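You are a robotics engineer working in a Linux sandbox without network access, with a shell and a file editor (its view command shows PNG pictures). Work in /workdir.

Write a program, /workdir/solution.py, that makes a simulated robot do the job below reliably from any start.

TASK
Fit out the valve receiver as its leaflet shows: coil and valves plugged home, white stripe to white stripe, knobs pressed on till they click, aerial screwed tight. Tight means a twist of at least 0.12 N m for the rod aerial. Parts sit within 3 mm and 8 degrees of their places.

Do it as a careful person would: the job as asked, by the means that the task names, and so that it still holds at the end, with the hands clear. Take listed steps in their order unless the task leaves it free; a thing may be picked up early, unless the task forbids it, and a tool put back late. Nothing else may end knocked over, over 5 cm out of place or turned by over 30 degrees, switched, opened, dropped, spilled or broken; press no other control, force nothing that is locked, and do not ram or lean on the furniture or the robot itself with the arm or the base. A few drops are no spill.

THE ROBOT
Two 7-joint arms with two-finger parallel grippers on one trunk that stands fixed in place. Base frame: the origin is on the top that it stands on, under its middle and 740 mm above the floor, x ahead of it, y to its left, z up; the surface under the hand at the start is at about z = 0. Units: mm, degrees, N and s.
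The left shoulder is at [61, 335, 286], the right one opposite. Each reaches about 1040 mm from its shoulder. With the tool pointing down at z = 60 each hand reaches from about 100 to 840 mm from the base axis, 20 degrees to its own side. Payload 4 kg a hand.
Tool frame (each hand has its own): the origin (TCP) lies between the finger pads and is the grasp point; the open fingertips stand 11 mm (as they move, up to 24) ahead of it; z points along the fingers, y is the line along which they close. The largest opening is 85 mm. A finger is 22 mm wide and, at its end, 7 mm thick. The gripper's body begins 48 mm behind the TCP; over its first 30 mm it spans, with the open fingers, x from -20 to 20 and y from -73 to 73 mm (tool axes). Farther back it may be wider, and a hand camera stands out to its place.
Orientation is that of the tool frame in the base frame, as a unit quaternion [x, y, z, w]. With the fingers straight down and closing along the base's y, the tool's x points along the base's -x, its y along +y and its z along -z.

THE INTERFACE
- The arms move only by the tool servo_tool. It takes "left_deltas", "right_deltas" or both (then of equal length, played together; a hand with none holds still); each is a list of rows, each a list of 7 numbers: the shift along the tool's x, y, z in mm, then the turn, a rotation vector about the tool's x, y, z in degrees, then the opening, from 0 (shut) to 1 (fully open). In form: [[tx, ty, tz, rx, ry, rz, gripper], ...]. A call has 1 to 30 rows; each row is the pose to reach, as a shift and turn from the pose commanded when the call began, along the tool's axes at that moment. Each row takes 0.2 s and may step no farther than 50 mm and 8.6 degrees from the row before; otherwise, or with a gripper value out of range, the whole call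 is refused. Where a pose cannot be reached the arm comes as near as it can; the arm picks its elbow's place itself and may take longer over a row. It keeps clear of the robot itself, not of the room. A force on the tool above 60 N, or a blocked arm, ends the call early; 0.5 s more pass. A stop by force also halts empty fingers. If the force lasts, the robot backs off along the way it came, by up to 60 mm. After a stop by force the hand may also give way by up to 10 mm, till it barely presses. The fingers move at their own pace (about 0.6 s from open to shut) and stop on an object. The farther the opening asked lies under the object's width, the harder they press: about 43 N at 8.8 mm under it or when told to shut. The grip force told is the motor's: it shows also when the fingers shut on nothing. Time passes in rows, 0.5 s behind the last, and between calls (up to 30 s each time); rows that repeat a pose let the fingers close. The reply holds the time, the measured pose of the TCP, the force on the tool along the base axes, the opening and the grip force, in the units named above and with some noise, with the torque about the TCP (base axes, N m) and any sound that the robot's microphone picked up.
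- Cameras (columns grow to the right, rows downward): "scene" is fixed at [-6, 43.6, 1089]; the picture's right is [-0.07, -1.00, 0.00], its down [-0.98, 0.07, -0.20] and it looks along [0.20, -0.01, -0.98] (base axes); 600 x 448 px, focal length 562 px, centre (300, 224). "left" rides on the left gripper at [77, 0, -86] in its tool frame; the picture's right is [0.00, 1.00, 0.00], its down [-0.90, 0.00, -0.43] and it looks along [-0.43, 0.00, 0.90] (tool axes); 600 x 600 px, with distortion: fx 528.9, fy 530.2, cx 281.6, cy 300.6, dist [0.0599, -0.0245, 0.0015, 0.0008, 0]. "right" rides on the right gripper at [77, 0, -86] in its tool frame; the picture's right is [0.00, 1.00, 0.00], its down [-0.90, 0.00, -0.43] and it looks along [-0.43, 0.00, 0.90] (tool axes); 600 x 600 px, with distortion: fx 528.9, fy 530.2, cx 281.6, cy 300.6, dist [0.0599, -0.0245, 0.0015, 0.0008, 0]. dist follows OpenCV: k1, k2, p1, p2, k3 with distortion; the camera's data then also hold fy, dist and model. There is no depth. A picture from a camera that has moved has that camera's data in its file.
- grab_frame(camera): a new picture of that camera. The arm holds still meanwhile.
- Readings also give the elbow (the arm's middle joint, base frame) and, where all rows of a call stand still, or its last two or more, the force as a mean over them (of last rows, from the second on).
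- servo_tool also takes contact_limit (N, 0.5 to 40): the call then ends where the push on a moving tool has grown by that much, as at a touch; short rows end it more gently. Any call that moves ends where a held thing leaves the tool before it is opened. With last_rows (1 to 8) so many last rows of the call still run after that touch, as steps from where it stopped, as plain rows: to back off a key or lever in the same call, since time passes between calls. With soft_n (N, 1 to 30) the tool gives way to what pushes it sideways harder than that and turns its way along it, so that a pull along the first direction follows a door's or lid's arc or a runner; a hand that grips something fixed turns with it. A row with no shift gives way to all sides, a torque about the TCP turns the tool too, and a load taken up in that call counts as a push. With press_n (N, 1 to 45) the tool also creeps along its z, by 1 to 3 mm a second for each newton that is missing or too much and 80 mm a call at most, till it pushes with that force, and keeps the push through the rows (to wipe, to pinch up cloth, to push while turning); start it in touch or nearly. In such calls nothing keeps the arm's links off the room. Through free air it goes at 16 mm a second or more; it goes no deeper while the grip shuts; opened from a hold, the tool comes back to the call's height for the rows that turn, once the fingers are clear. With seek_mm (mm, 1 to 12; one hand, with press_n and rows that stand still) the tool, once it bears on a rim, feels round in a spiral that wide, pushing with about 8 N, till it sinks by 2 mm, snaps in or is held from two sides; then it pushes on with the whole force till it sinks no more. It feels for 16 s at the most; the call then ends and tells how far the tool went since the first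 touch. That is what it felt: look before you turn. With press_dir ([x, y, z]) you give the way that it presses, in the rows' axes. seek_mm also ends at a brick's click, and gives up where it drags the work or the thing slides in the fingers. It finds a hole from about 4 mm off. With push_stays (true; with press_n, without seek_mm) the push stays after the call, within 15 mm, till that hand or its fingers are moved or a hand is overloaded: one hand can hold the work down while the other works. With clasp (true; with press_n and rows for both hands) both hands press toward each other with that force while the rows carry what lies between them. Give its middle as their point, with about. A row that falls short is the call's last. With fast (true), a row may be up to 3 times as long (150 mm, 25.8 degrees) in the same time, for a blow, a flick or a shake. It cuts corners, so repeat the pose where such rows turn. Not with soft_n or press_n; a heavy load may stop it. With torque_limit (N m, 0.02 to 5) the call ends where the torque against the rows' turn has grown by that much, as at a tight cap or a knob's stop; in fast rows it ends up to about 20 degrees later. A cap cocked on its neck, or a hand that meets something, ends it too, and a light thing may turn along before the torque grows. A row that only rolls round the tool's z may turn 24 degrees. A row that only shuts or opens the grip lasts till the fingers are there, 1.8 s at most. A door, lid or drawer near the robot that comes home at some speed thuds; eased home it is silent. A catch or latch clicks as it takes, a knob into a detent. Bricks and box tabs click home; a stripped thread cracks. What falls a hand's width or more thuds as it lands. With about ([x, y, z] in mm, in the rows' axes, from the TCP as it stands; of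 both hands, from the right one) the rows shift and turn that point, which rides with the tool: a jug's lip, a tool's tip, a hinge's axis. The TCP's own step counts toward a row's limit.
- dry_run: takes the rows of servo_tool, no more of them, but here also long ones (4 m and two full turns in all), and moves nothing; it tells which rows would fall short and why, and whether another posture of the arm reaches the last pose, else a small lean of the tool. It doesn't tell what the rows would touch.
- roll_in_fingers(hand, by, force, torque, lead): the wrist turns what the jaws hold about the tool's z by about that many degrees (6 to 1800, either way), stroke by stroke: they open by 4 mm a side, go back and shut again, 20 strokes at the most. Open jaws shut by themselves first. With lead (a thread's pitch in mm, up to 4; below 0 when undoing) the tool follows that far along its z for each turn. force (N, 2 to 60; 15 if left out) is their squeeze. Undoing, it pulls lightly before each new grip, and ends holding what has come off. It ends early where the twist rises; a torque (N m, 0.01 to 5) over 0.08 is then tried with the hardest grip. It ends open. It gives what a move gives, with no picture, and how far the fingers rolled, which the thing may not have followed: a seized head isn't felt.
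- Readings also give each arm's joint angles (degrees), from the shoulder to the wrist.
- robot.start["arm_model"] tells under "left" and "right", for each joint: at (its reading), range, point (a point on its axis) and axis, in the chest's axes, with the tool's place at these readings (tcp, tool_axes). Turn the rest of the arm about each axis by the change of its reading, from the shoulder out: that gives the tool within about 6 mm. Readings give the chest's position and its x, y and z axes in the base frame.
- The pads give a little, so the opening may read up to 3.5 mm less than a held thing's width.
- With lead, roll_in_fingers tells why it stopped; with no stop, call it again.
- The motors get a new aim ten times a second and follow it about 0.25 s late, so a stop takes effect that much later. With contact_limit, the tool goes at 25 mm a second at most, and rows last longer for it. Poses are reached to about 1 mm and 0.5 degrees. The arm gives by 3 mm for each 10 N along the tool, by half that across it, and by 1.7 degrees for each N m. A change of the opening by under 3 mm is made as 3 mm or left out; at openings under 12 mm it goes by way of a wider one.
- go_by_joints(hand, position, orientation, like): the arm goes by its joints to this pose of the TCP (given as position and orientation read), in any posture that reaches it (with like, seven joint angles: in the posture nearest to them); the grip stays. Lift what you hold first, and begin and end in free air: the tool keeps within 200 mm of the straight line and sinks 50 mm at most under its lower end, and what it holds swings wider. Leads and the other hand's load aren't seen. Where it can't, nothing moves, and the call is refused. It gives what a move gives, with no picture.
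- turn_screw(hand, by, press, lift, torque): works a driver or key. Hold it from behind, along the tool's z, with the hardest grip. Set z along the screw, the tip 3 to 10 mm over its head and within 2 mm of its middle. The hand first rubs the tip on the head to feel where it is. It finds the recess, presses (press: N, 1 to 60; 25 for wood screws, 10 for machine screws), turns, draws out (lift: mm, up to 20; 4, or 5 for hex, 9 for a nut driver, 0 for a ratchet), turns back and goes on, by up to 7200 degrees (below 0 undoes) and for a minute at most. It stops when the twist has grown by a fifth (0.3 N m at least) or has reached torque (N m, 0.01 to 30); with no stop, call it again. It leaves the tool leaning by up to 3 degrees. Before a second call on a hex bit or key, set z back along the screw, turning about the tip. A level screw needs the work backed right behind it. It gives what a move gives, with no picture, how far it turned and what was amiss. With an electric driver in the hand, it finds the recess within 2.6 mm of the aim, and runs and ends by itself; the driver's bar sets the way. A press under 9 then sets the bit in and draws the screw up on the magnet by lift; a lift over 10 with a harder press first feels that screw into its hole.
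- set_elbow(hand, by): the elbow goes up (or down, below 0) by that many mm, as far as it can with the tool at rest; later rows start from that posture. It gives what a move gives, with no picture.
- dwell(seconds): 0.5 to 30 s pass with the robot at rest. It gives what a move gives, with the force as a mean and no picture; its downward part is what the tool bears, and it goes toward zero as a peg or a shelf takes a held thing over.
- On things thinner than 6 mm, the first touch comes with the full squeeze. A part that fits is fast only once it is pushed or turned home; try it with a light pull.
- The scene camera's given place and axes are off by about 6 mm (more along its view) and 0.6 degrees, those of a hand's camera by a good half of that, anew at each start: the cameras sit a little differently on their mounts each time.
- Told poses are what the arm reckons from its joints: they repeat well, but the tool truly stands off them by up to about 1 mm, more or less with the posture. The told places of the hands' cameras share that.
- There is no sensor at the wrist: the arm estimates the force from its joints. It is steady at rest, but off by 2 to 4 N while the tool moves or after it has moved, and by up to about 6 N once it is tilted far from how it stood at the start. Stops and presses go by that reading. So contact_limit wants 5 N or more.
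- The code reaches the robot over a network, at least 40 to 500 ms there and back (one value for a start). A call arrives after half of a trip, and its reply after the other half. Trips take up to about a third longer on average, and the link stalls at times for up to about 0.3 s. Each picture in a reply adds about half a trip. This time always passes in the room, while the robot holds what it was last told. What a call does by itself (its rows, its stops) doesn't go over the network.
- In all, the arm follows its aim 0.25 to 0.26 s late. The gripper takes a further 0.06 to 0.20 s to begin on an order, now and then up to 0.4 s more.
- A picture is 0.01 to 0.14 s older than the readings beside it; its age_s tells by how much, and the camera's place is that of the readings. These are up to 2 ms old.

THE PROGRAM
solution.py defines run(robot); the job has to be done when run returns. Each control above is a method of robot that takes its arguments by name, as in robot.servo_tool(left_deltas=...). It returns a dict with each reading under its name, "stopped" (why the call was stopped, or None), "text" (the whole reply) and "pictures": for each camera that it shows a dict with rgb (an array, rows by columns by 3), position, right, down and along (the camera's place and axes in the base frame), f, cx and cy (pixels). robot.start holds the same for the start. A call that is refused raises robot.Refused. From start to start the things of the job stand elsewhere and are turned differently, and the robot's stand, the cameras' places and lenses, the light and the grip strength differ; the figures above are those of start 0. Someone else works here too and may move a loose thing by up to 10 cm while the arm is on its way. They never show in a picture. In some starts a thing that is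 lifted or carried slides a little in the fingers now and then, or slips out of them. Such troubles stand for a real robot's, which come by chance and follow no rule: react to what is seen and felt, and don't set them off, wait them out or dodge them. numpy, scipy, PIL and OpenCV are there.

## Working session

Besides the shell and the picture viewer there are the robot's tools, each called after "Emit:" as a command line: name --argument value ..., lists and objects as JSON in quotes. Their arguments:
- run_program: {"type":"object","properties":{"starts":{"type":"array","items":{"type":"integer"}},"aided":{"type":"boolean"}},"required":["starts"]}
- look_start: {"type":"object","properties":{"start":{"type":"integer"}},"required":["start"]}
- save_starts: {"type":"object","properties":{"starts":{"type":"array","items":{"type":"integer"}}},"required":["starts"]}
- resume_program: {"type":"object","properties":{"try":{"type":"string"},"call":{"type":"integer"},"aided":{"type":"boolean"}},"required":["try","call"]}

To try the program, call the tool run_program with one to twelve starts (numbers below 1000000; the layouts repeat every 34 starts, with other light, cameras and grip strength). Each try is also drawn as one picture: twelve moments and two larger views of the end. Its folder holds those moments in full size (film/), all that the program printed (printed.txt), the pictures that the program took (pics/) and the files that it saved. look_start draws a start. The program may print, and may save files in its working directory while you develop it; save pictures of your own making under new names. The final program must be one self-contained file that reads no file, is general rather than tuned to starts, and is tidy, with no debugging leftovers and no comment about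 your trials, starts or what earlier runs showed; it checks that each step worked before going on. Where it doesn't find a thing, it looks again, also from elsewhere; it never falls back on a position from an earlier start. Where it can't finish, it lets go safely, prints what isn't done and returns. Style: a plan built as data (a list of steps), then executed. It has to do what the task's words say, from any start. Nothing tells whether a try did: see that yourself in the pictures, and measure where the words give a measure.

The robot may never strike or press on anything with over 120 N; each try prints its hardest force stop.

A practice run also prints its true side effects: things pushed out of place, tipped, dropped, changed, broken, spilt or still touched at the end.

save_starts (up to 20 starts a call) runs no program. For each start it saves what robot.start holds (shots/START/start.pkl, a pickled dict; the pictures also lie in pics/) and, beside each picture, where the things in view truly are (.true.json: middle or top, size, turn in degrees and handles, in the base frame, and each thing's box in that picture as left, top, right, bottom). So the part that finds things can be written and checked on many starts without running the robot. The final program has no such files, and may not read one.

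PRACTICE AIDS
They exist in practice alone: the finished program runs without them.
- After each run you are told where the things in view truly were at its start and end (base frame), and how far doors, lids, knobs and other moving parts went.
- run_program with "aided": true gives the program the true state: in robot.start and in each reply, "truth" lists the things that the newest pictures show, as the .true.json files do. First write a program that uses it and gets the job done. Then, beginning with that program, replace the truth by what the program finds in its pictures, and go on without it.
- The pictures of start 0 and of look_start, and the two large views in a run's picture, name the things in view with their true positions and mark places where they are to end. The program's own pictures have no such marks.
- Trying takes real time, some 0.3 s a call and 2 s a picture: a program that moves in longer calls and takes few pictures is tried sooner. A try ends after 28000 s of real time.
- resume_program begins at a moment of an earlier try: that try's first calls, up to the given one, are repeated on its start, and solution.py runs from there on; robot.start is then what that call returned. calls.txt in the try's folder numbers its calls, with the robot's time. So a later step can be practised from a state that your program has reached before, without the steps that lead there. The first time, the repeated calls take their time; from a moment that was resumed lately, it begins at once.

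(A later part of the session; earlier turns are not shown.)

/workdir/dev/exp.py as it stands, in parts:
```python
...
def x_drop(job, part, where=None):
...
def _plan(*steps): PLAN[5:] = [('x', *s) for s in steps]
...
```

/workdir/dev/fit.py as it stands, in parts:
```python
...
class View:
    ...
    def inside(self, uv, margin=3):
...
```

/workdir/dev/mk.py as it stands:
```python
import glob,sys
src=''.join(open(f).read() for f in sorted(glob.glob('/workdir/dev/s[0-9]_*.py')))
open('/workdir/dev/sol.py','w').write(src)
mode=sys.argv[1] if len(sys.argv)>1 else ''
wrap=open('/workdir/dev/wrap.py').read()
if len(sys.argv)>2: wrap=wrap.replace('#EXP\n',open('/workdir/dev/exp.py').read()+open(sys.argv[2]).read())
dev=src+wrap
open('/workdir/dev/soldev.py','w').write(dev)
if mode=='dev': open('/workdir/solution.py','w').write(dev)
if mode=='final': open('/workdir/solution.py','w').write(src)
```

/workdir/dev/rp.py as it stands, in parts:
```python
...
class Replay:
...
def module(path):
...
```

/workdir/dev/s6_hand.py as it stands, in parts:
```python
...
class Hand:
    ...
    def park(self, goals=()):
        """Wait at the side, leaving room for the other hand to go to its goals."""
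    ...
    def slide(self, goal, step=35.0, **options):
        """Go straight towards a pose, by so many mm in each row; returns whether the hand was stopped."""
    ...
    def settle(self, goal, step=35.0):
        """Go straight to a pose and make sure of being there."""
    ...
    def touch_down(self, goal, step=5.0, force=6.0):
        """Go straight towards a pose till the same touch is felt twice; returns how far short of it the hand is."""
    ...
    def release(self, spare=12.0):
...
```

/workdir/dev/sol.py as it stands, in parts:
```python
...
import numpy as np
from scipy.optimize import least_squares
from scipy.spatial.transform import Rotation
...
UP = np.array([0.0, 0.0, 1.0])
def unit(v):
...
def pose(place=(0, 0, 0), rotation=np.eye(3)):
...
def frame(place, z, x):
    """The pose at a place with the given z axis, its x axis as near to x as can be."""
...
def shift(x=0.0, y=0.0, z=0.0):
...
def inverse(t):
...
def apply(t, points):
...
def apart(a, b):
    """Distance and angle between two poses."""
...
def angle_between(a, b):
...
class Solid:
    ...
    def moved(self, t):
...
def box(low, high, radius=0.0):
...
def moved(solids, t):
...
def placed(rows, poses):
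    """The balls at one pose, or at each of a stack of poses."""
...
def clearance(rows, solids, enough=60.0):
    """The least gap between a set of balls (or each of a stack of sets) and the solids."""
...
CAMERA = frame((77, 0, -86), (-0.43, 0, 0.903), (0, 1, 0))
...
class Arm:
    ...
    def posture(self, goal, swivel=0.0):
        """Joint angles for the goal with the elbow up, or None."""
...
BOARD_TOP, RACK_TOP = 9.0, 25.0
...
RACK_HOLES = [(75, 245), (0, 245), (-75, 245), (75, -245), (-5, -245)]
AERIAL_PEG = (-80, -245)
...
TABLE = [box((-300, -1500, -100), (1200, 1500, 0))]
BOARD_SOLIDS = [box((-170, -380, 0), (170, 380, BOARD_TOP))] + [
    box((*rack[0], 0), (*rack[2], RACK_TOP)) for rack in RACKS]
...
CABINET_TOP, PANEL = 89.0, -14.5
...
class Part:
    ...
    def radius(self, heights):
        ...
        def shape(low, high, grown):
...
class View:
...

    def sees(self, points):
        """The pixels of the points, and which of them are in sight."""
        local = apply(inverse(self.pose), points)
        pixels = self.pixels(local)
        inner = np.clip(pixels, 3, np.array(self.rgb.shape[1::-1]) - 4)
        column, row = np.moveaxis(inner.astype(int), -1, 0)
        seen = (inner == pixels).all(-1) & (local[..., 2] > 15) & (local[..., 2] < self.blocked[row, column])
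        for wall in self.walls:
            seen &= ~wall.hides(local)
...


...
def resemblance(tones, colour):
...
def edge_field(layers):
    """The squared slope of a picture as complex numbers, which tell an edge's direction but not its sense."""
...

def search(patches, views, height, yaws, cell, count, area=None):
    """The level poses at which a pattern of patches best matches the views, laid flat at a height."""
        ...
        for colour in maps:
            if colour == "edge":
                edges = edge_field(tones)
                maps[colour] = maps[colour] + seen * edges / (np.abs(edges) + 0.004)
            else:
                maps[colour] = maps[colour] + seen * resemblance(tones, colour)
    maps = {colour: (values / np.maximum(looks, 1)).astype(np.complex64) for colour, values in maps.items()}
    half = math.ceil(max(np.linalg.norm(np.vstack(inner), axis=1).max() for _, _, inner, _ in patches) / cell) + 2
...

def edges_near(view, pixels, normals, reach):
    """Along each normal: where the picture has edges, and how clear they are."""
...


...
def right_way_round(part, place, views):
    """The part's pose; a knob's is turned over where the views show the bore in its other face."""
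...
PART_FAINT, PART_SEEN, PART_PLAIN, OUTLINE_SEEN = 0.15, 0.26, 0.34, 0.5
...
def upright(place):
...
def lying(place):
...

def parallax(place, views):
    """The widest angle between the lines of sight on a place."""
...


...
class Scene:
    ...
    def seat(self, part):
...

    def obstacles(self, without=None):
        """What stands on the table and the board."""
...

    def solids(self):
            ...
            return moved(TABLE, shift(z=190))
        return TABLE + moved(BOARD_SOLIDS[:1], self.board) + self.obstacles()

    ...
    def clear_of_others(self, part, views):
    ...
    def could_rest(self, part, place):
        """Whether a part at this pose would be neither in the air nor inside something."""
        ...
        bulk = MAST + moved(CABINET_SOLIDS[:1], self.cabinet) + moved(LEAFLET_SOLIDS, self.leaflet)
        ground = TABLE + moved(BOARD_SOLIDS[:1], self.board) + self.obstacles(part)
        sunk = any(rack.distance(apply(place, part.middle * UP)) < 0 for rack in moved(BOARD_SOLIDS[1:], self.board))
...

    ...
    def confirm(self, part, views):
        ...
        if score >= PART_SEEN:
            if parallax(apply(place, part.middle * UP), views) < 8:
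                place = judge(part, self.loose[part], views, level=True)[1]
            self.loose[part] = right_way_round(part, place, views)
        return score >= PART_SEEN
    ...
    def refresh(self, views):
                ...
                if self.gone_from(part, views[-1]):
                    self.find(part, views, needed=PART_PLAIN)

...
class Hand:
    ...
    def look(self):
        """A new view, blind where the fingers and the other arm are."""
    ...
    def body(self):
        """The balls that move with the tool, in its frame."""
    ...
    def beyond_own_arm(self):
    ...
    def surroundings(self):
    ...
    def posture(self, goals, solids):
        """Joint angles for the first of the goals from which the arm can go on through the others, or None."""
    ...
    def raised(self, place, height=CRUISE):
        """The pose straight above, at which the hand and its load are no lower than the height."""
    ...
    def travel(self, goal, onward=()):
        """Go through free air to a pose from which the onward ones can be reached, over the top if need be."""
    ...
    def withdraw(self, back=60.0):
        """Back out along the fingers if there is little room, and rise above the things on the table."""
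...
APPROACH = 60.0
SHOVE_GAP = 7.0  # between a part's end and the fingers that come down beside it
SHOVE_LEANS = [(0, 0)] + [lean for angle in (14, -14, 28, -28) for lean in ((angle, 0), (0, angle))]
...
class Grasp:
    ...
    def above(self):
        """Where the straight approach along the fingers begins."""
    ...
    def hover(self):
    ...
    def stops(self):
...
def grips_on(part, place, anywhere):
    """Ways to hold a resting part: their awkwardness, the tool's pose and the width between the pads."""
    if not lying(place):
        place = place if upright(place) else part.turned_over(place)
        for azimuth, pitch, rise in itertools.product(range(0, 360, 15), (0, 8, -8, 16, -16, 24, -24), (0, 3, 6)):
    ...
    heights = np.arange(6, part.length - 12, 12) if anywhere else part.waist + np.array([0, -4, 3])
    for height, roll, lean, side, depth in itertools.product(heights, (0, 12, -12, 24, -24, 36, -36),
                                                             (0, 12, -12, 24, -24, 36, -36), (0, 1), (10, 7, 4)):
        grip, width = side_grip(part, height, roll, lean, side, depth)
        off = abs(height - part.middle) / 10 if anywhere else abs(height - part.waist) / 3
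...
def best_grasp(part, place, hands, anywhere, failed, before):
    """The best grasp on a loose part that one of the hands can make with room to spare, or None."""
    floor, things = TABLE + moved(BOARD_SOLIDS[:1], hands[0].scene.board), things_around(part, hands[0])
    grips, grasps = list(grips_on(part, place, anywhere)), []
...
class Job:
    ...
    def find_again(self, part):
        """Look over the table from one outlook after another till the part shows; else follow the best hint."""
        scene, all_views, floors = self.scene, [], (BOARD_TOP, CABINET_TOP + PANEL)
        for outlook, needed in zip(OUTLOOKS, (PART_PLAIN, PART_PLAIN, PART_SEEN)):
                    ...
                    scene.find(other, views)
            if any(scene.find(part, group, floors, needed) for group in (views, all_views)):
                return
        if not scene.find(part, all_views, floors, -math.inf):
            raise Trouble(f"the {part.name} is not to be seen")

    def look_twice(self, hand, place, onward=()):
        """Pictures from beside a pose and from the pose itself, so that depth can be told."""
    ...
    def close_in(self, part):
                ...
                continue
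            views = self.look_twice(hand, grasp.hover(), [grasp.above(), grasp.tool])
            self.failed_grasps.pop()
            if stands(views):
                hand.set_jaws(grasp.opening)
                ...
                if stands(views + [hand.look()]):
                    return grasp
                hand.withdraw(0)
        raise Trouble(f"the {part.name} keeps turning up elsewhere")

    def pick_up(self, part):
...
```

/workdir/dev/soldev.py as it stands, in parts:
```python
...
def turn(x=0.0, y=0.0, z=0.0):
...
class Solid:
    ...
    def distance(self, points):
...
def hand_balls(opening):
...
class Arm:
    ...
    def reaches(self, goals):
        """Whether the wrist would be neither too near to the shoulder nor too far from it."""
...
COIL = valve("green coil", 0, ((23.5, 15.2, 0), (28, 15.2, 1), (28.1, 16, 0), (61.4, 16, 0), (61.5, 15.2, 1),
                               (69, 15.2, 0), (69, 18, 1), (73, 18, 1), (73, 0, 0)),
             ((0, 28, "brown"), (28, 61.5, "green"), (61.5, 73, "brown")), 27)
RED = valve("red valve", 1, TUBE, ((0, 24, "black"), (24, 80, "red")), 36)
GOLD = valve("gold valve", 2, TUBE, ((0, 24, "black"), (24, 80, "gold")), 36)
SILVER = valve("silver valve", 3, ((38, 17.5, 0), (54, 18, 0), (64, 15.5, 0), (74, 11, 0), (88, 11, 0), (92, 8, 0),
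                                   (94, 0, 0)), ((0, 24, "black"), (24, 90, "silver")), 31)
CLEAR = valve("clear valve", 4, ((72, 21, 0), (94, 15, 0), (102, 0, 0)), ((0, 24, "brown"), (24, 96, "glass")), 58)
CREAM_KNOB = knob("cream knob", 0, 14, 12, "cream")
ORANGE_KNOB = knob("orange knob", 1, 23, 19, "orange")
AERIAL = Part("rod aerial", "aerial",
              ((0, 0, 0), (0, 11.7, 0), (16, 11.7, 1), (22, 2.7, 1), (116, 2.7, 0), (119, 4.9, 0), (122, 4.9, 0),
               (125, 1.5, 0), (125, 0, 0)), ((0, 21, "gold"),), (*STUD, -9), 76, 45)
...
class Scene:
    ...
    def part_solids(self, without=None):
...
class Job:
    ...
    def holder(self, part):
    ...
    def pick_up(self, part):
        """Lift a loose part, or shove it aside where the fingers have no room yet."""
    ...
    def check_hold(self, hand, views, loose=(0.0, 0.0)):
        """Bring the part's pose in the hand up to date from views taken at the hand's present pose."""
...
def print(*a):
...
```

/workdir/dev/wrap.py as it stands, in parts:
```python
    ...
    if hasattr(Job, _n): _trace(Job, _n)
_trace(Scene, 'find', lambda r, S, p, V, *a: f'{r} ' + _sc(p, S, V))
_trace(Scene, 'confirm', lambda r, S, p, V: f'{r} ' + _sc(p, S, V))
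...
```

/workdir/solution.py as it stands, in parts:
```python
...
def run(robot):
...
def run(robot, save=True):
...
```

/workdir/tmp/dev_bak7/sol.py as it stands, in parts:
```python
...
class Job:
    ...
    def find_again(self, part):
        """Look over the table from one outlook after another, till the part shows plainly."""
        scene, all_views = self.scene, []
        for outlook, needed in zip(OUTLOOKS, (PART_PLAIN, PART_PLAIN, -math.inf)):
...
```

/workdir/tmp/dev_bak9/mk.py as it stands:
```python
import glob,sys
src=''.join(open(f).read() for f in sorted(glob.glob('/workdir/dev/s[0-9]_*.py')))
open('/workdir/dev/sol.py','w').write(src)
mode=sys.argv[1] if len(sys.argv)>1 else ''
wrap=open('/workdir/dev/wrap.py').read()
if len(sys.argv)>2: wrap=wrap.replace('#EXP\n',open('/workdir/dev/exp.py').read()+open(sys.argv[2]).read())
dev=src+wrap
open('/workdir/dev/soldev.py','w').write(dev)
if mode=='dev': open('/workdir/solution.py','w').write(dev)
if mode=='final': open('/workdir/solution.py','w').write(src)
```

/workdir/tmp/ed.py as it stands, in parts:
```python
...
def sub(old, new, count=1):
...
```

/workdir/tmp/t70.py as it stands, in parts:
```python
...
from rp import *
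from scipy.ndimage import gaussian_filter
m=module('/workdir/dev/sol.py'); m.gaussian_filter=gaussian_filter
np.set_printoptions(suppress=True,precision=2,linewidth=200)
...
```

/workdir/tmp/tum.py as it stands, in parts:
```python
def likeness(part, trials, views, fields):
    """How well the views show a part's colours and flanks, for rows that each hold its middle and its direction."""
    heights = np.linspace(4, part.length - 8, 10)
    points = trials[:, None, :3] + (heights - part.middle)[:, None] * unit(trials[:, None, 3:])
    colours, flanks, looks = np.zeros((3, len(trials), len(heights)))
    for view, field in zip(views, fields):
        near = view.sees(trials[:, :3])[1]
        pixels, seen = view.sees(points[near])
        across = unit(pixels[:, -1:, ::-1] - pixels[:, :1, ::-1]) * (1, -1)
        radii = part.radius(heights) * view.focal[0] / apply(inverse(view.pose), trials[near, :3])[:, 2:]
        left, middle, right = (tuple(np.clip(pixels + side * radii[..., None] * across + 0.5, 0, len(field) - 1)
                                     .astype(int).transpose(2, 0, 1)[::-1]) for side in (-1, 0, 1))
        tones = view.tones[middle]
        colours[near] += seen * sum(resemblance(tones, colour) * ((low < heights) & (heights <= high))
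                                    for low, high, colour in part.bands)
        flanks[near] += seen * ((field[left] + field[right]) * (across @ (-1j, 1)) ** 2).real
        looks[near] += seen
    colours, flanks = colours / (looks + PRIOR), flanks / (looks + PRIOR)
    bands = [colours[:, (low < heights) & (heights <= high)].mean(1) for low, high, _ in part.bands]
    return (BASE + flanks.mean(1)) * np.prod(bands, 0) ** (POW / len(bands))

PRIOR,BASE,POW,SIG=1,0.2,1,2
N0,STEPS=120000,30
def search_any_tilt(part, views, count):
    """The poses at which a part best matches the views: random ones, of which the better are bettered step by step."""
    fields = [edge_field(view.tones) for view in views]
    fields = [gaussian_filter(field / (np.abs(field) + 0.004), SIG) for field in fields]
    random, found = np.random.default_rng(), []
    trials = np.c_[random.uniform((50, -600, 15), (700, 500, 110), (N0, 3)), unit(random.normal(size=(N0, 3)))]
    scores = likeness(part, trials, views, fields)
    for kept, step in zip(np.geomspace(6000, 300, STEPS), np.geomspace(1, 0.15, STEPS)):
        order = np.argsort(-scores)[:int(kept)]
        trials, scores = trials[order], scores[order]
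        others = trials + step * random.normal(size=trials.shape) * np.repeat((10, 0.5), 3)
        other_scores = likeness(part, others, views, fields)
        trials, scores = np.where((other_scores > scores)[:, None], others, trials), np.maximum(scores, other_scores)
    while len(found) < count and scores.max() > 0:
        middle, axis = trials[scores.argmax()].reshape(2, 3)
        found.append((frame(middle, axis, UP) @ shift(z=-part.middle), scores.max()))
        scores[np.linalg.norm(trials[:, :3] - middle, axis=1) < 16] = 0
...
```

```bash
cd /workdir/tmp && grep -n "BOARD_SOLIDS\|look_twice\|TABLE\b" ../dev/s[0-9]_*.py ../dev/wrap.py | cut -c1-170; cat > e76.py <<'EOF'
from ed import *
sub('''from scipy.optimize import''','''from scipy.ndimage import gaussian_filter
from scipy.optimize import''')
sub('''def search(patches, views''','''def evened(edges):
    """An edge field in which all clear edges count alike."""
    return edges / (np.abs(edges) + 0.004)


def search(patches, views''')
sub('''            if colour == "edge":
                edges = edge_field(tones)
                maps[colour] = maps[colour] + seen * edges / (np.abs(edges) + 0.004)
            else:
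                maps[colour] = maps[colour] + seen * resemblance(tones, colour)
''','''            maps[colour] += seen * (evened(edge_field(tones)) if colour == "edge" else resemblance(tones, colour))
''')
sub('''def edges_near(view''','''def likeness(part, trials, views, fields):
    """How well the views and their edge fields show a part, for rows that each hold its middle and its axis."""
    heights = np.linspace(4, part.length - 8, 10)
    bands = [((low < heights) & (heights <= high), colour) for low, high, colour in part.bands]
    points = trials[:, None, :3] + (heights - part.middle)[:, None] * unit(trials[:, None, 3:])
    colours, flanks, looks = np.zeros((3, len(trials), len(heights)))
    for view, field in zip(views, fields):
        near = view.sees(trials[:, :3])[1]
        pixels, seen = view.sees(points[near])
        across = unit(pixels[:, -1:, ::-1] - pixels[:, :1, ::-1]) * (1, -1)
        radii = part.radius(heights) * view.focal[0] / apply(inverse(view.pose), trials[near, :3])[:, 2:]
        left, middle, right = (view.index(pixels + side * radii[..., None] * across) for side in (-1, 0, 1))
        colours[near] += seen * sum(band * resemblance(view.tones[middle], colour) for band, colour in bands)
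        flanks[near] += seen * ((field[left] + field[right]) * (across @ (-1j, 1)) ** 2).real
        looks[near] += seen
    matches = [(colours / (looks + 1))[:, band].mean(1) for band, _ in bands]
    return (0.2 + (flanks / (looks + 1)).mean(1)) * np.prod(matches, 0) ** (0.7 / len(bands))


def search_any_tilt(part, views, count):
    """The poses at which a part best matches the views: random ones, sifted and bettered step by step."""
    fields = [gaussian_filter(evened(edge_field(view.tones)), 2) for view in views]
    random, size, found = np.random.default_rng(), (300000, 3), []
    trials = np.c_[random.uniform((0, -600, 15), (700, 500, 110), size), unit(random.normal(size=size))]
    scores = likeness(part, trials, views, fields)
    for kept, step in np.geomspace((6000, 1), (400, 0.15), 60):
        order = np.argsort(-scores)[:int(kept)]
        trials, scores = trials[order], scores[order]
        others = trials + step * random.normal(size=trials.shape) * np.repeat((10, 0.5), 3)
        other_scores = likeness(part, others, views, fields)
        trials, scores = np.where((other_scores > scores)[:, None], others, trials), np.maximum(scores, other_scores)
    while len(found) < count and scores.max() > 0:
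        middle, axis = trials[scores.argmax()].reshape(2, 3)
        found.append(frame(middle, axis, UP) @ shift(z=-part.middle))
        scores[np.linalg.norm(trials[:, :3] - middle, axis=1) < 16] = 0
    return found


def edges_near(view''')
sub('''    def sees(self, points):
        """The pixels of the points, and which of them are in sight."""
        local = apply(inverse(self.pose), points)
        pixels = self.pixels(local)
        inner = np.clip(pixels, 3, np.array(self.rgb.shape[1::-1]) - 4)
        column, row = np.moveaxis(inner.astype(int), -1, 0)
        seen = (inner == pixels).all(-1) & (local[..., 2] > 15) & (local[..., 2] < self.blocked[row, column])
''','''    def inside(self, pixels):
        return np.clip(pixels, 3, np.array(self.rgb.shape[1::-1]) - 4)

    def index(self, pixels):
        """The rows and the columns of the nearest pixels inside the picture."""
        return tuple(np.moveaxis(self.inside(pixels).round().astype(int), -1, 0)[::-1])

    def sees(self, points):
        """The pixels of the points, and which of them are in sight."""
        local = apply(inverse(self.pose), points)
        pixels, depths = self.pixels(local), local[..., 2]
        seen = (self.inside(pixels) == pixels).all(-1) & (15 < depths) & (depths < self.blocked[self.index(pixels)])
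''')
# the floor
sub('BOARD_SOLIDS = [box((-170, -380, 0), (170','BOARD_SOLIDS = [box((-170, -380, -60), (170')
sub('''    def obstacles(self, without=None):''','''    def floor(self):
        return TABLE + moved(BOARD_SOLIDS[:1], self.board)

    def obstacles(self, without=None):''')
sub('return TABLE + moved(BOARD_SOLIDS[:1], self.board) + self.obstacles()','return self.floor() + self.obstacles()')
sub('ground = TABLE + moved(BOARD_SOLIDS[:1], self.board) + self.obstacles(part)','ground = self.floor() + self.obstacles(part)')
sub('floor, things = TABLE + moved(BOARD_SOLIDS[:1], hands[0].scene.board), things','floor, things = hands[0].scene.floor(), things')
func('find','''
    def note(self, part, place):
        """Keep a loose part's pose; where a single view has put it into the board, it is raised."""
        sunk = -clearance(placed(part.balls, place), self.floor())
        self.loose[part] = shift(z=max(0.0, sunk - 2)) @ place

    def find(self, part, views, needed=PART_SEEN, fallen=False):
        """Search the views for a loose part; one that has fallen may be on the cabinet, or lean on something."""
        views = self.clear_of_others(part, views)
        guesses = self.guesses(part, views, BOARD_TOP)
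        if part.kind != "knob":
            guesses += [self.board @ shift(*hole, RACK_TOP) for hole in RACK_HOLES + [AERIAL_PEG]]
        if fallen:
            guesses += self.guesses(part, views, CABINET_TOP + PANEL) + [self.seat(part) @ shift(z=5)]
            guesses += [guess for guess in search_any_tilt(part, views, 5) if depth_shows(part, guess, views)]
        hints = [place for score, place in (judge(part, guess, views) for guess in guesses) if score >= PART_FAINT]
        finds = [(score - 0.1 * sum(apart(place, before)[0] < 25 for before in self.letdowns[part]), place)
                 for score, place in (judge(part, hint, views) for hint in hints) if self.could_rest(part, place)]
        score, place = max(finds, key=lambda found: found[0], default=(-math.inf, None))
        if score > needed:
            self.note(part, judge(part, right_way_round(part, place, views), views)[1])
        return score > needed
''')
sub('''            if parallax(apply(place, part.middle * UP), views) < 8:
''','''            if not depth_shows(part, place, views):
''')
sub('self.loose[part] = right_way_round(part, place, views)','self.note(part, right_way_round(part, place, views))')
func('parallax','''
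def depth_shows(part, place, views):
    """Whether two of the lines of sight on a part at this pose differ enough to tell how far off it is."""
    middle = apply(place, part.middle * UP)
    rays = [view.pose[:3, 3] - middle for view in views if view.sees(middle[None])[1][0]]
    return any(angle_between(a, b) >= 8 for a, b in itertools.combinations(rays, 2))
''',indent='')
sub('self.find(part, views, needed=PART_PLAIN)','self.find(part, views, PART_PLAIN)')
sub('scene, all_views, floors = self.scene, [], (BOARD_TOP, CABINET_TOP + PANEL)','scene, all_views = self.scene, []')
sub('scene.find(part, group, floors, needed)','scene.find(part, group, needed, fallen=True)')
sub('scene.find(part, all_views, floors, -math.inf)','scene.find(part, all_views, -math.inf, fallen=True)')
# grips
sub('''    if not lying(place):
        place = place if upright''','''    if upright(place) or (part.kind == "knob" and not lying(place)):
        place = place if upright''')
sub('''    for height, roll, lean, side, depth in itertools.product(heights, (0, 12, -12, 24, -24, 36, -36),
                                                             (0, 12, -12, 24, -24, 36, -36), (0, 1), (10, 7, 4)):
''','''    rolls = SLANTS if lying(place) else range(-180, 180, 20)
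    for height, roll, lean, side, depth in itertools.product(heights, rolls, SLANTS, (0, 1), (10, 7, 4)):
''')
sub('''SHOVE_GAP = 7.0''','''SLANTS = (0, 12, -12, 24, -24, 36, -36)  # of the hand against a part that it takes from the side
SHOVE_GAP = 7.0''')
func('look_twice','''
    def look_twice(self, grasp):
        """Pictures from where the hand hovers over a grasp and from beside that place, so that depth can be told."""
        hand, (place, *onward), views = grasp.hand, grasp.stops(), []
        sides = [pose(80 * unit(way * place[:3, axis] * (1, 1, 0))) @ place for axis in (1, 0) for way in (1, -1)]
        sides = [side for side in sides if clearance(placed(hand.body(), side), hand.surroundings()) > 15
                 and hand.posture([side, place], hand.beyond_own_arm()) is not None]
        sides.sort(key=lambda side: angle_between((inverse(side @ CAMERA) @ grasp.tool)[:3, 3], UP) > 28)
        for side in sides:
            with contextlib.suppress(Trouble):
                hand.travel(side, [place])
                views.append(hand.look())
                break
        hand.travel(place, onward)
        return views + [hand.look()]
''')
sub('''            views = self.look_twice(hand, grasp.hover(), [grasp.above(), grasp.tool])
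            self.failed_grasps.pop()
''','''            views = self.look_twice(grasp)
            planned = self.failed_grasps.pop()
''')
sub('''                    return grasp
                hand.withdraw(0)
''','''                    return grasp
                hand.withdraw(0)
            self.failed_grasps.append(planned)
''')
sub('''lambda r, S, p, V, *a: f'{r} ' + _sc''','''lambda r, S, p, V, *a: f'{r} ' +  _sc''')
EOF
python e76.py && cd .. && python dev/mk.py dev && awk 'length>120' dev/sol.py; python -c "import solution"; cat tmp/t64.py
```

```text
../dev/s3_things.py:71:TABLE = [box((-300, -1500, -100), (1200, 1500, 0))]
../dev/s3_things.py:72:BOARD_SOLIDS = [box((-170, -380, 0), (170, 380, BOARD_TOP))] + [
../dev/s5_scene.py:67:        return (self.walls() + moved(BOARD_SOLIDS[1:], self.board) + moved(LEAFLET_SOLIDS, self.leaflet)
../dev/s5_scene.py:72:            return moved(TABLE, shift(z=190))
../dev/s5_scene.py:73:        return TABLE + moved(BOARD_SOLIDS[:1], self.board) + self.obstacles()
../dev/s5_scene.py:137:            pixels, seen = view.behind(moved(BOARD_SOLIDS[1:], self.board)).sees(points)
../dev/s5_scene.py:149:        ground = TABLE + moved(BOARD_SOLIDS[:1], self.board) + self.obstacles(part)
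../dev/s5_scene.py:150:        sunk = any(rack.distance(apply(place, part.middle * UP)) < 0 for rack in moved(BOARD_SOLIDS[1:], self.board))
../dev/s7_grasp.py:107:    floor, things = TABLE + moved(BOARD_SOLIDS[:1], hands[0].scene.board), things_around(part, hands[0])
../dev/s8_job.py:100:    def look_twice(self, hand, place, onward=()):
../dev/s8_job.py:170:            views = self.look_twice(hand, grasp.hover(), [grasp.above(), grasp.tool])
../dev/wrap.py:48:for _n in 'find_receiver calibrate find_parts find_again close_in pick_up put_down hand_over inspect line_up push_home plug_in press_on screw_on clear_h
import sys; sys.path.insert(0,'dev')
from rp import *
m=module('solution.py'); R=Replay(sys.argv[1],int(sys.argv[2]))
try: m.run(R,save=False)
except End: pass
print('\n'.join(l[:130] for l in m._LOG if '#' not in l))
```

```bash
cd /workdir && cat >> dev/exp.py <<'EOF'
def x_lean(job, part, head_down, tilt):
    while job.holder(part) is None: job.pick_up(part)
    hand = job.holder(part); S = job.scene; hand.other.park(); C = []
    job.check_hold(hand, [hand.look()])
    walls = [((x, s * 77, PANEL), (0, s, 0)) for x in range(-130, 131, 20) for s in (1, -1)] + [((s * 166, y, PANEL), (s, 0, 0)) for y in (-40, 0, 40) for s in (1, -1)]
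    for p, n in walls:
        p = apply(S.cabinet, p); n = S.cabinet[:3, :3] @ n; c, s = math.cos(math.radians(tilt)), math.sin(math.radians(tilt))
        a, mm = -n * c + UP * s, n * s + UP * c
        for roll in range(0, 360, 20):
            T = frame(p + mm * (17 if part.kind == 'valve' else 4), -a if head_down else a, mm) @ turn(z=roll)
            T = pose(a * (12 - placed(part.balls, T)[:, 2].min()) / s) @ T; tool = T @ inverse(hand.hold)
            if clearance(placed(part.balls, T), S.obstacles()[:0] + moved(BOARD_SOLIDS[1:], S.board) + S.part_solids(part)) < 5: continue
            g = clearance(placed(hand_balls(round(hand.width + 20)), [tool, tool @ shift(z=-50)]), hand.surroundings(), 12)
            if g > 4 and hand.arm.reaches(tool): C.append((angle_between(tool[:3, 2], -UP) / 10 - g + 20 * (S.floor()[1].distance(np.r_[(p + 60 * n)[:2], 5]) > 0), tool))
    for _, tool in sorted(C, key=lambda c: c[0])[:60]:
        if hand.posture([hand.raised(tool), tool], hand.beyond_own_arm()) is not None:
            hand.travel(hand.raised(tool), [tool]); hand.settle(shift(z=30) @ tool); hand.touch_down(tool, 3.0, 6.0); break
    else: print('x: no leaning place'); return
    print('x: leaned', part.name, apply(hand.pose @ hand.hold, part.middle * UP), (hand.pose @ hand.hold)[:3, 2] * 100)
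    hand.release(20); hand.slide(hand.aim @ shift(z=-60)); hand.withdraw(0)
def x_top(job, part, x=0, y=0): x_drop(job, part, lambda S: np.r_[apply(S.cabinet, (x, y, 0))[:2], 105])
EOF
cat > tmp/x38.py <<'EOF'
_L = {102: [(x_lean, COIL, 1, 62), (P, COIL), (x_lean, SILVER, 0, 60), (P, SILVER), (x_lean, CLEAR, 1, 60), (P, CLEAR)],
      107: [(x_lean, RED, 1, 65), (P, RED), (x_lean, CLEAR, 0, 55), (P, CLEAR), (x_lean, AERIAL, 0, 55), (Job.screw_on, AERIAL)],
      108: [(x_lean, SILVER, 1, 70), (P, SILVER), (x_lean, GOLD, 0, 62), (P, GOLD), (x_top, AERIAL, 0, -60), (Job.screw_on, AERIAL)],
      109: [(x_lean, CLEAR, 1, 52), (P, CLEAR), (x_lean, GOLD, 1, 60), (P, GOLD), (x_lean, COIL, 0, 68), (P, COIL)],
      110: [(x_top, RED, 30, 10), (P, RED), (x_top, SILVER, 100, 0), (P, SILVER), (x_top, ORANGE_KNOB, -100, -20), (P, ORANGE_KNOB)],
      112: [(x_top, CLEAR, -60, -50), (P, CLEAR), (x_top, COIL, -30, 20), (P, COIL), (x_top, CREAM_KNOB, 0, 15), (P, CREAM_KNOB)]}
_plan(*_L.get(_S, []), (Job.clear_hands,))
EOF
python dev/mk.py dev tmp/x38.py && python -c "import solution" && python tmp/t64.py runs/038_start103 27 | tail -14
```

```text
  27.9 > calibrate 
  54.7 > calibrate 
  81.0 colour_cast  0.025 0.028
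  81.0 colour_cast  0.038 0.052
  81.0 > find_parts 
  81.0   find red valve True 0.58 [143.2  -9.9  21.8] [ 24 -97   1]
  81.0   find orange knob True 0.54 [ 425.3 -279.1    9.4] [ -1  -2 100]
  81.0   find green coil True 0.48 [ 400.2 -360.5   24.5] [-70 -70 -10]
  81.0   find rod aerial True 0.49 [ 230.8 -231.4   25. ] [  0   0 100]
  81.0   find gold valve True 0.62 [ 302.2 -277.3   24.3] [ 57 -82  -3]
  81.0   find cream knob True 0.64 [433.5 201.1  10.5] [ -3   0 100]
  81.0   find silver valve True 0.62 [277.5 325.   23.4] [ -7 100   3]
  81.0   find clear valve True 0.53 [422.5 299.4  23.3] [-97  22   9]
  81.0 > clear_hands 
```

Emit:
run_program --starts '[102,107,108,109,110,112]' --aided true

```text
start 102: the program ran to its end; ended at 146 s after 42 calls; force stops 0; side effects: vr coil is still touched; picture: runs/039_start102/film.png
truly, at the start (base frame, mm): receiver cabinet middle [239.0, -116.0, 46.0], turned 170.0 degrees; green coil middle [420.0, -230.0, 25.0], turned 116.0 degrees; red valve middle [202.0, 335.0, 24.0], turned -22.0 degrees; gold valve middle [321.0, -365.0, 24.0], turned -178.0 degrees; silver valve middle [374.0, 271.0, 26.0], turned -101.0 degrees; clear valve middle [295.0, 285.0, 28.0], turned 54.0 degrees; small cream knob middle [454.0, 221.0, 19.0], turned 24.0 degrees; large orange knob middle [413.0, -357.0, 19.0], turned 14.0 degrees; rod aerial middle [231.0, -281.0, 88.0], turned 90.0 degrees; valve receiver leaflet middle [591.0, -51.0, 133.0], turned -89.0 degrees; beige work board middle [311.0, -36.0, 17.0], turned -90.0 degrees
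truly, at the end (base frame, mm): receiver cabinet middle [239.0, -116.0, 46.0], turned 170.0 degrees; green coil middle [420.0, -230.0, 236.0], turned 115.0 degrees; red valve middle [202.0, 335.0, 24.0], turned -22.0 degrees; gold valve middle [321.0, -365.0, 24.0], turned -178.0 degrees; silver valve middle [374.0, 271.0, 26.0], turned -101.0 degrees; clear valve middle [295.0, 285.0, 28.0], turned 54.0 degrees; small cream knob middle [454.0, 221.0, 19.0], turned 24.0 degrees; large orange knob middle [413.0, -357.0, 19.0], turned 14.0 degrees; rod aerial middle [231.0, -281.0, 88.0], turned 90.0 degrees; valve receiver leaflet middle [591.0, -51.0, 133.0], turned -89.0 degrees; beige work board middle [311.0, -36.0, 17.0], turned -90.0 degrees
[146] Traceback (most recent call last):
  File "solution.py", line 2257, in run
    try: _run0(rec)
         ~~~~~^^^^^
  File "solution.py", line 2126, in run
    if not attempt(job, action, *arguments):
           ~~~~~~~^^^^^^^^^^^^^^^^^^^^^^^^^
  File "solution.py", line 2114, in attempt
    action(job, *arguments)
    ~~~~~~^^^^^^^^^^^^^^^^^
  File "solution.py", line 2235, in x_lean
    if g > 4 and hand.arm.reaches(tool): C.append((angle_between(tool[:3, 2], -UP) / 10 - g + 20 * (S.floor()[1].distance(np.r_[(p + 60 * n)[:2], 5]) > 0), tool))
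       ^^^^^
ValueError: The truth value of an array with more than one element is ambiguous. Use a.any() or a.all()

cpu 38 t 146

start 107: the program ran to its end; ended at 137 s after 42 calls; force stops 0; side effects: vr valve red is still touched; picture: runs/039_start107/film.png
truly, at the start (base frame, mm): receiver cabinet middle [234.0, -64.0, 49.0], turned -95.0 degrees; green coil middle [250.0, -343.0, 25.0], turned -103.0 degrees; red valve middle [193.0, 283.0, 24.0], turned 126.0 degrees; gold valve middle [434.0, -314.0, 24.0], turned 129.0 degrees; silver valve middle [435.0, 20.0, 26.0], turned -97.0 degrees; clear valve middle [376.0, 286.0, 28.0], turned 73.0 degrees; small cream knob middle [277.0, 281.0, 19.0], turned 132.0 degrees; large orange knob middle [341.0, -349.0, 19.0], turned 49.0 degrees; rod aerial middle [231.0, -281.0, 88.0], turned 90.0 degrees; valve receiver leaflet middle [599.0, -44.0, 133.0], turned -90.0 degrees; beige work board middle [311.0, -36.0, 17.0], turned -90.0 degrees
truly, at the end (base frame, mm): receiver cabinet middle [234.0, -64.0, 49.0], turned -95.0 degrees; green coil middle [250.0, -343.0, 25.0], turned -103.0 degrees; red valve middle [193.0, 283.0, 234.0], turned 125.0 degrees; gold valve middle [434.0, -314.0, 24.0], turned 129.0 degrees; silver valve middle [435.0, 20.0, 26.0], turned -97.0 degrees; clear valve middle [376.0, 286.0, 28.0], turned 73.0 degrees; small cream knob middle [277.0, 281.0, 19.0], turned 132.0 degrees; large orange knob middle [341.0, -349.0, 19.0], turned 49.0 degrees; rod aerial middle [231.0, -281.0, 88.0], turned 90.0 degrees; beige work board middle [311.0, -36.0, 17.0], turned -90.0 degrees; folded yellow t-shirt middle [67.0, -655.0, 31.0], turned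 -89.0 degrees; folded yellow t-shirt middle [70.0, -651.0, 10.0], turned -91.0 degrees
[137] Traceback (most recent call last):
  File "solution.py", line 2257, in run
    try: _run0(rec)
         ~~~~~^^^^^
  File "solution.py", line 2126, in run
    if not attempt(job, action, *arguments):
           ~~~~~~~^^^^^^^^^^^^^^^^^^^^^^^^^
  File "solution.py", line 2114, in attempt
    action(job, *arguments)
    ~~~~~~^^^^^^^^^^^^^^^^^
  File "solution.py", line 2235, in x_lean
    if g > 4 and hand.arm.reaches(tool): C.append((angle_between(tool[:3, 2], -UP) / 10 - g + 20 * (S.floor()[1].distance(np.r_[(p + 60 * n)[:2], 5]) > 0), tool))
       ^^^^^
ValueError: The truth value of an array with more than one element is ambiguous. Use a.any() or a.all()

cpu 31 t 137

start 108: the program ran to its end; ended at 141 s after 43 calls; force stops 0; side effects: vr valve silver is still touched; picture: runs/039_start108/film.png
truly, at the start (base frame, mm): receiver cabinet middle [283.0, -45.0, 49.0], turned -87.0 degrees; green coil middle [495.0, -163.0, 25.0], turned -62.0 degrees; red valve middle [197.0, 156.0, 24.0], turned -115.0 degrees; gold valve middle [500.0, -347.0, 24.0], turned -37.0 degrees; silver valve middle [395.0, 64.0, 26.0], turned 21.0 degrees; clear valve middle [519.0, 187.0, 28.0], turned 18.0 degrees; small cream knob middle [482.0, 237.0, 19.0], turned 2.0 degrees; large orange knob middle [298.0, -443.0, 19.0], turned -98.0 degrees; rod aerial middle [281.0, -331.0, 88.0], turned 90.0 degrees; beige work board middle [361.0, -86.0, 17.0], turned -90.0 degrees; valve receiver leaflet middle [644.0, -105.0, 133.0], turned -91.0 degrees
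truly, at the end (base frame, mm): receiver cabinet middle [283.0, -45.0, 49.0], turned -87.0 degrees; green coil middle [495.0, -163.0, 25.0], turned -62.0 degrees; red valve middle [197.0, 156.0, 24.0], turned -115.0 degrees; gold valve middle [500.0, -347.0, 24.0], turned -37.0 degrees; silver valve middle [395.0, 64.0, 236.0], turned 20.0 degrees; clear valve middle [519.0, 187.0, 28.0], turned 18.0 degrees; small cream knob middle [482.0, 237.0, 19.0], turned 2.0 degrees; large orange knob middle [298.0, -443.0, 19.0], turned -98.0 degrees; rod aerial middle [281.0, -331.0, 88.0], turned 90.0 degrees; beige work board middle [361.0, -86.0, 17.0], turned -90.0 degrees; valve receiver leaflet middle [644.0, -105.0, 133.0], turned -91.0 degrees; folded yellow t-shirt middle [117.0, -705.0, 31.0], turned -89.0 degrees; folded yellow t-shirt middle [120.0, -701.0, 10.0], turned -91.0 degrees
[141] Traceback (most recent call last):
  File "solution.py", line 2257, in run
    try: _run0(rec)
         ~~~~~^^^^^
  File "solution.py", line 2126, in run
    if not attempt(job, action, *arguments):
           ~~~~~~~^^^^^^^^^^^^^^^^^^^^^^^^^
  File "solution.py", line 2114, in attempt
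    action(job, *arguments)
    ~~~~~~^^^^^^^^^^^^^^^^^
  File "solution.py", line 2235, in x_lean
    if g > 4 and hand.arm.reaches(tool): C.append((angle_between(tool[:3, 2], -UP) / 10 - g + 20 * (S.floor()[1].distance(np.r_[(p + 60 * n)[:2], 5]) > 0), tool))
       ^^^^^
ValueError: The truth value of an array with more than one element is ambiguous. Use a.any() or a.all()

cpu 32 t 141

start 109: the program ran to its end; ended at 148 s after 45 calls; force stops 0; side effects: vr valve clear is still touched; picture: runs/039_start109/film.png
truly, at the start (base frame, mm): receiver cabinet middle [285.0, 49.0, 49.0], turned 97.0 degrees; green coil middle [451.0, -275.0, 25.0], turned 129.0 degrees; red valve middle [198.0, 329.0, 24.0], turned 10.0 degrees; gold valve middle [479.0, -106.0, 24.0], turned 55.0 degrees; silver valve middle [468.0, 303.0, 26.0], turned -55.0 degrees; clear valve middle [398.0, 208.0, 28.0], turned -110.0 degrees; small cream knob middle [491.0, 212.0, 19.0], turned -36.0 degrees; large orange knob middle [395.0, -333.0, 19.0], turned 6.0 degrees; rod aerial middle [281.0, -231.0, 88.0], turned 90.0 degrees; beige work board middle [361.0, 14.0, 17.0], turned -90.0 degrees; valve receiver leaflet middle [643.0, 105.0, 133.0], turned -89.0 degrees
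truly, at the end (base frame, mm): receiver cabinet middle [285.0, 49.0, 49.0], turned 97.0 degrees; green coil middle [451.0, -275.0, 25.0], turned 128.0 degrees; red valve middle [198.0, 329.0, 24.0], turned 10.0 degrees; gold valve middle [479.0, -106.0, 24.0], turned 55.0 degrees; silver valve middle [468.0, 303.0, 26.0], turned -55.0 degrees; clear valve middle [397.0, 208.0, 236.0], turned -110.0 degrees; small cream knob middle [491.0, 212.0, 19.0], turned -36.0 degrees; large orange knob middle [395.0, -333.0, 19.0], turned 6.0 degrees; rod aerial middle [281.0, -231.0, 88.0], turned 90.0 degrees; beige work board middle [361.0, 14.0, 17.0], turned -90.0 degrees; valve receiver leaflet middle [643.0, 105.0, 133.0], turned -89.0 degrees; folded yellow t-shirt middle [117.0, -605.0, 31.0], turned -89.0 degrees; folded yellow t-shirt middle [120.0, -601.0, 10.0], turned -91.0 degrees
[147] Traceback (most recent call last):
  File "solution.py", line 2257, in run
    try: _run0(rec)
         ~~~~~^^^^^
  File "solution.py", line 2126, in run
    if not attempt(job, action, *arguments):
           ~~~~~~~^^^^^^^^^^^^^^^^^^^^^^^^^
  File "solution.py", line 2114, in attempt
    action(job, *arguments)
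    ~~~~~~^^^^^^^^^^^^^^^^^
  File "solution.py", line 2235, in x_lean
    if g > 4 and hand.arm.reaches(tool): C.append((angle_between(tool[:3, 2], -UP) / 10 - g + 20 * (S.floor()[1].distance(np.r_[(p + 60 * n)[:2], 5]) > 0), tool))
       ^^^^^
ValueError: The truth value of an array with more than one element is ambiguous. Use a.any() or a.all()

cpu 33 t 147

start 110: the program ran to its end; ended at 694 s after 287 calls; force stops 0; side effects: none; picture: runs/039_start110/film.png
truly, at the start (base frame, mm): receiver cabinet middle [306.0, 18.0, 46.0], turned -168.0 degrees; green coil middle [555.0, -350.0, 22.0], turned -96.0 degrees; red valve middle [243.0, 238.0, 24.0], turned -126.0 degrees; gold valve middle [486.0, -277.0, 24.0], turned 25.0 degrees; silver valve middle [482.0, -146.0, 26.0], turned -63.0 degrees; clear valve middle [495.0, 156.0, 28.0], turned 20.0 degrees; small cream knob middle [318.0, 292.0, 19.0], turned -36.0 degrees; large orange knob middle [324.0, -439.0, 19.0], turned -96.0 degrees; rod aerial middle [281.0, -331.0, 88.0], turned 90.0 degrees; valve receiver leaflet middle [643.0, -86.0, 133.0], turned -91.0 degrees; beige work board middle [361.0, -86.0, 17.0], turned -90.0 degrees
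truly, at the end (base frame, mm): receiver cabinet middle [306.0, 18.0, 46.0], turned -168.0 degrees; green coil middle [555.0, -350.0, 22.0], turned -96.0 degrees; red valve middle [372.0, -2.0, 123.0], turned -168.0 degrees; gold valve middle [487.0, -276.0, 24.0], turned 25.0 degrees; silver valve middle [251.0, -28.0, 126.0], turned -168.0 degrees; clear valve middle [495.0, 156.0, 28.0], turned 20.0 degrees; small cream knob middle [318.0, 292.0, 19.0], turned -36.0 degrees; large orange knob middle [269.0, 47.0, 83.0], turned 115.0 degrees; rod aerial middle [281.0, -331.0, 88.0], turned 90.0 degrees; folded yellow t-shirt middle [117.0, -705.0, 31.0], turned -89.0 degrees; folded yellow t-shirt middle [120.0, -701.0, 10.0], turned -91.0 degrees
[694] The receiver is fitted out.
cpu 111 t 694

start 112: the program ran to its end; ended at 858 s after 353 calls; force stops 0; side effects: none; picture: runs/039_start112/film.png
truly, at the start (base frame, mm): receiver cabinet middle [296.0, -108.0, 49.0], turned 134.0 degrees; green coil middle [407.0, -288.0, 25.0], turned -23.0 degrees; red valve middle [205.0, 168.0, 24.0], turned 21.0 degrees; gold valve middle [420.0, -472.0, 24.0], turned 25.0 degrees; silver valve middle [472.0, 166.0, 26.0], turned -127.0 degrees; clear valve middle [404.0, 192.0, 28.0], turned 143.0 degrees; small cream knob middle [339.0, 239.0, 19.0], turned 126.0 degrees; large orange knob middle [296.0, -507.0, 19.0], turned -98.0 degrees; rod aerial middle [281.0, -381.0, 88.0], turned 90.0 degrees; valve receiver leaflet middle [639.0, -216.0, 133.0], turned -90.0 degrees; beige work board middle [361.0, -136.0, 17.0], turned -90.0 degrees
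truly, at the end (base frame, mm): receiver cabinet middle [296.0, -108.0, 49.0], turned 134.0 degrees; green coil middle [357.0, -221.0, 119.0], turned 134.0 degrees; red valve middle [206.0, 168.0, 24.0], turned 21.0 degrees; gold valve middle [421.0, -472.0, 24.0], turned 25.0 degrees; silver valve middle [472.0, 166.0, 26.0], turned -127.0 degrees; clear valve middle [186.0, -42.0, 133.0], turned 134.0 degrees; small cream knob middle [391.0, -155.0, 86.0], turned -53.0 degrees; large orange knob middle [296.0, -507.0, 19.0], turned -98.0 degrees; rod aerial middle [281.0, -381.0, 88.0], turned 90.0 degrees; folded yellow t-shirt middle [117.0, -755.0, 31.0], turned -89.0 degrees; folded yellow t-shirt middle [120.0, -751.0, 10.0], turned -91.0 degrees
[284] Trouble: the clear valve has shifted in the left hand.
[329] Trouble: the clear valve has shifted in the left hand.
[706] Trouble: there is no room to take hold of the cream knob.
[858] The receiver is fitted out.
cpu 108 t 858
```

```bash
cd /workdir && sed -i 's/hand.surroundings(), 12)$/hand.surroundings(), 12).min()/' dev/exp.py && python dev/mk.py dev tmp/x38.py && (cd runs/039_start102 && python - <<'EOF'
import sys; sys.path.insert(0,'/workdir/dev')
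from rp import *
m=module('/workdir/solution.py'); R=Replay('.',42)
try: m.run(R,save=False)
except End: print('end')
EOF
); for s in 110 112; do grep -h "find [a-z]* \|choose_grasp\|TROUBLE" runs/039_start$s/log.txt | awk '$1>100' | cut -c1-150; done
```

```text
cpu 36 t 146
end
 127.4     choose_grasp red valve left cost 10  w 29/49 at [265.1 221.3  39.4] lean 10 on part [-13.1   0.    8.2]
 132.2     choose_grasp red valve left cost 10  w 29/49 at [265.1 221.4  39.1] lean 10 on part [-13.1   0.    8.2]
 175.9       find red valve True 0.49 [286.3  -1.5  92.3] [-84  54  -7]
 175.9       choose_grasp red valve left cost 14  w 29/49 at [278.1   8.6 110.4] lean 13 on part [19.   4.2 11. ]
 194.4       choose_grasp red valve left cost 15  w 29/49 at [276.2   8.5 108.6] lean 13 on part [19.   4.2 11. ]
 199.5       choose_grasp red valve left cost 14  w 29/49 at [276.2   8.6 109. ] lean 13 on part [19.   4.2 11. ]
 307.6     choose_grasp silver valve right cost 13  w 29/49 at [ 512.4 -141.    39.3] lean 2 on part [-13.4   0.   11. ]
 318.8     choose_grasp silver valve right cost 14  w 29/49 at [ 512.3 -140.9   37.3] lean 1 on part [-13.4   0.   11. ]
 323.6     choose_grasp silver valve right cost 14  w 29/49 at [ 512.7 -141.1   38.6] lean 1 on part [-13.4   0.   11. ]
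 374.4       find silver valve False -
 374.4       find silver valve False -
 412.6       find silver valve True 0.36 [230.3   1.6  86.9] [-99 -15   0]
 412.6       choose_grasp silver valve left cost 16  w 30/50 at [215.8   3.5 105.8] lean 12 on part [18.9  4.  14. ]
 430.7       choose_grasp silver valve left cost 21  w 30/50 at [213.9   3.9 103.6] lean 12 on part [18.9  4.  14. ]
 435.7       choose_grasp silver valve left cost 18  w 30/50 at [214.    4.  104.3] lean 12 on part [18.9  4.  14. ]
 538.2     choose_grasp orange knob right cost 14  w 46/66 at [ 324.7 -439.    34.8] lean 1 on part [ 0.   0.  27.5]
 555.9     find green coil False 0.06 [ 527.5 -349.9   21.7] [100   0  -8]
 555.9     choose_grasp orange knob right cost 14  w 46/66 at [ 324.9 -438.9   34.9] lean 1 on part [ 0.  -0.  27.5]
 562.5     choose_grasp orange knob right cost 9  w 46/66 at [ 324.8 -439.1   33.1] lean 1 on part [-0.   0.  24.5]
 626.9       find orange knob True 0.35 [399.5  57.5  73.1] [ -3  -5 100]
 626.9       choose_grasp orange knob left cost 13  w 46/66 at [398.7  56.2  97.5] lean 3 on part [ 0.   0.  24.5]
 643.7       choose_grasp orange knob left cost 13  w 46/66 at [399.2  53.9 104.7] lean 9 on part [ 0.   0.  24.5]
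 648.6       choose_grasp orange knob left cost 11  w 46/66 at [399.9  53.6 105.1] lean 11 on part [ 0.   0.  24.5]
 122.6     choose_grasp clear valve left cost 13  w 29/42 at [408.1 231.9  36.8] lean 7 on part [-13.4  -0.    7. ]
 127.7     choose_grasp clear valve left cost 13  w 29/42 at [408.7 232.1  39. ] lean 5 on part [-13.4  -0.    7. ]
 179.9       find clear valve True 0.47 [361.  -95.8  87.1] [ -5 -99  10]
 179.9       choose_grasp clear valve right cost 11  w 29/49 at [ 360.6 -105.   104.6] lean 6 on part [-16.4   0.   11. ]
 201.0       choose_grasp clear valve right cost 9  w 29/49 at [ 360.4 -105.8  104.2] lean 4 on part [-13.4   0.   11. ]
 205.5       choose_grasp clear valve right cost 9  w 29/49 at [ 360.4 -105.9  104.3] lean 4 on part [-13.4   0.   11. ]
 283.7     TROUBLE the clear valve has shifted in the left hand
 329.4     TROUBLE the clear valve has shifted in the left hand
 398.0     choose_grasp green coil right cost 12  w 29/49 at [ 398.9 -308.9   39. ] lean 15 on part [-13.1   0.    8.2]
 413.5     choose_grasp green coil right cost 13  w 29/49 at [ 397.6 -313.7   38.7] lean 14 on part [-13.1   0.    4.2]
 417.9     choose_grasp green coil right cost 13  w 29/49 at [ 397.3 -313.9   39.8] lean 13 on part [-13.1   0.    4.2]
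 470.1       find green coil True 0.43 [ 301.6 -146.4   96.7] [61 79 -9]
 470.1       choose_grasp green coil right cost 12  w 29/49 at [ 309.4 -136.3  115. ] lean 5 on part [-19.4   0.   11. ]
 501.9       choose_grasp green coil right cost 13  w 29/49 at [ 309.4 -136.4  114.9] lean 5 on part [-19.4   0.   11. ]
 507.1       choose_grasp green coil right cost 12  w 29/49 at [ 309.4 -136.4  115.6] lean 5 on part [-19.4   0.   11. ]
 614.2     choose_grasp cream knob left cost 8  w 28/48 at [337.6 240.3  36.5] lean 1 on part [ 0.   0.  26.5]
 637.7     choose_grasp cream knob left cost 8  w 28/48 at [337.1 239.4  39.2] lean 0 on part [ 0.   0.  26.5]
 641.9     choose_grasp cream knob left cost 8  w 28/48 at [337.  239.5  39.2] lean 1 on part [ 0.   0.  26.5]
 706.1       find cream knob True 0.39 [471.6 511.4  22.1] [ 84 -54   0]
 706.1       TROUBLE there is no room to take hold of the cream knob
 743.5       find cream knob True 0.48 [310.5 -87.2  92.7] [   1    0 -100]
 743.5       choose_grasp cream knob right cost 15  w 28/48 at [310.5 -87.2 102.2] lean 0 on part [-0.   0.  -9.5]
 769.1       choose_grasp cream knob right cost 16  w 28/48 at [311.  -87.1 102.2] lean 1 on part [-0.  -0.  -9.5]
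 773.1       choose_grasp cream knob right cost 16  w 28/48 at [310.9 -87.  102.6] lean 2 on part [ 0.  -0.  -9.5]
```

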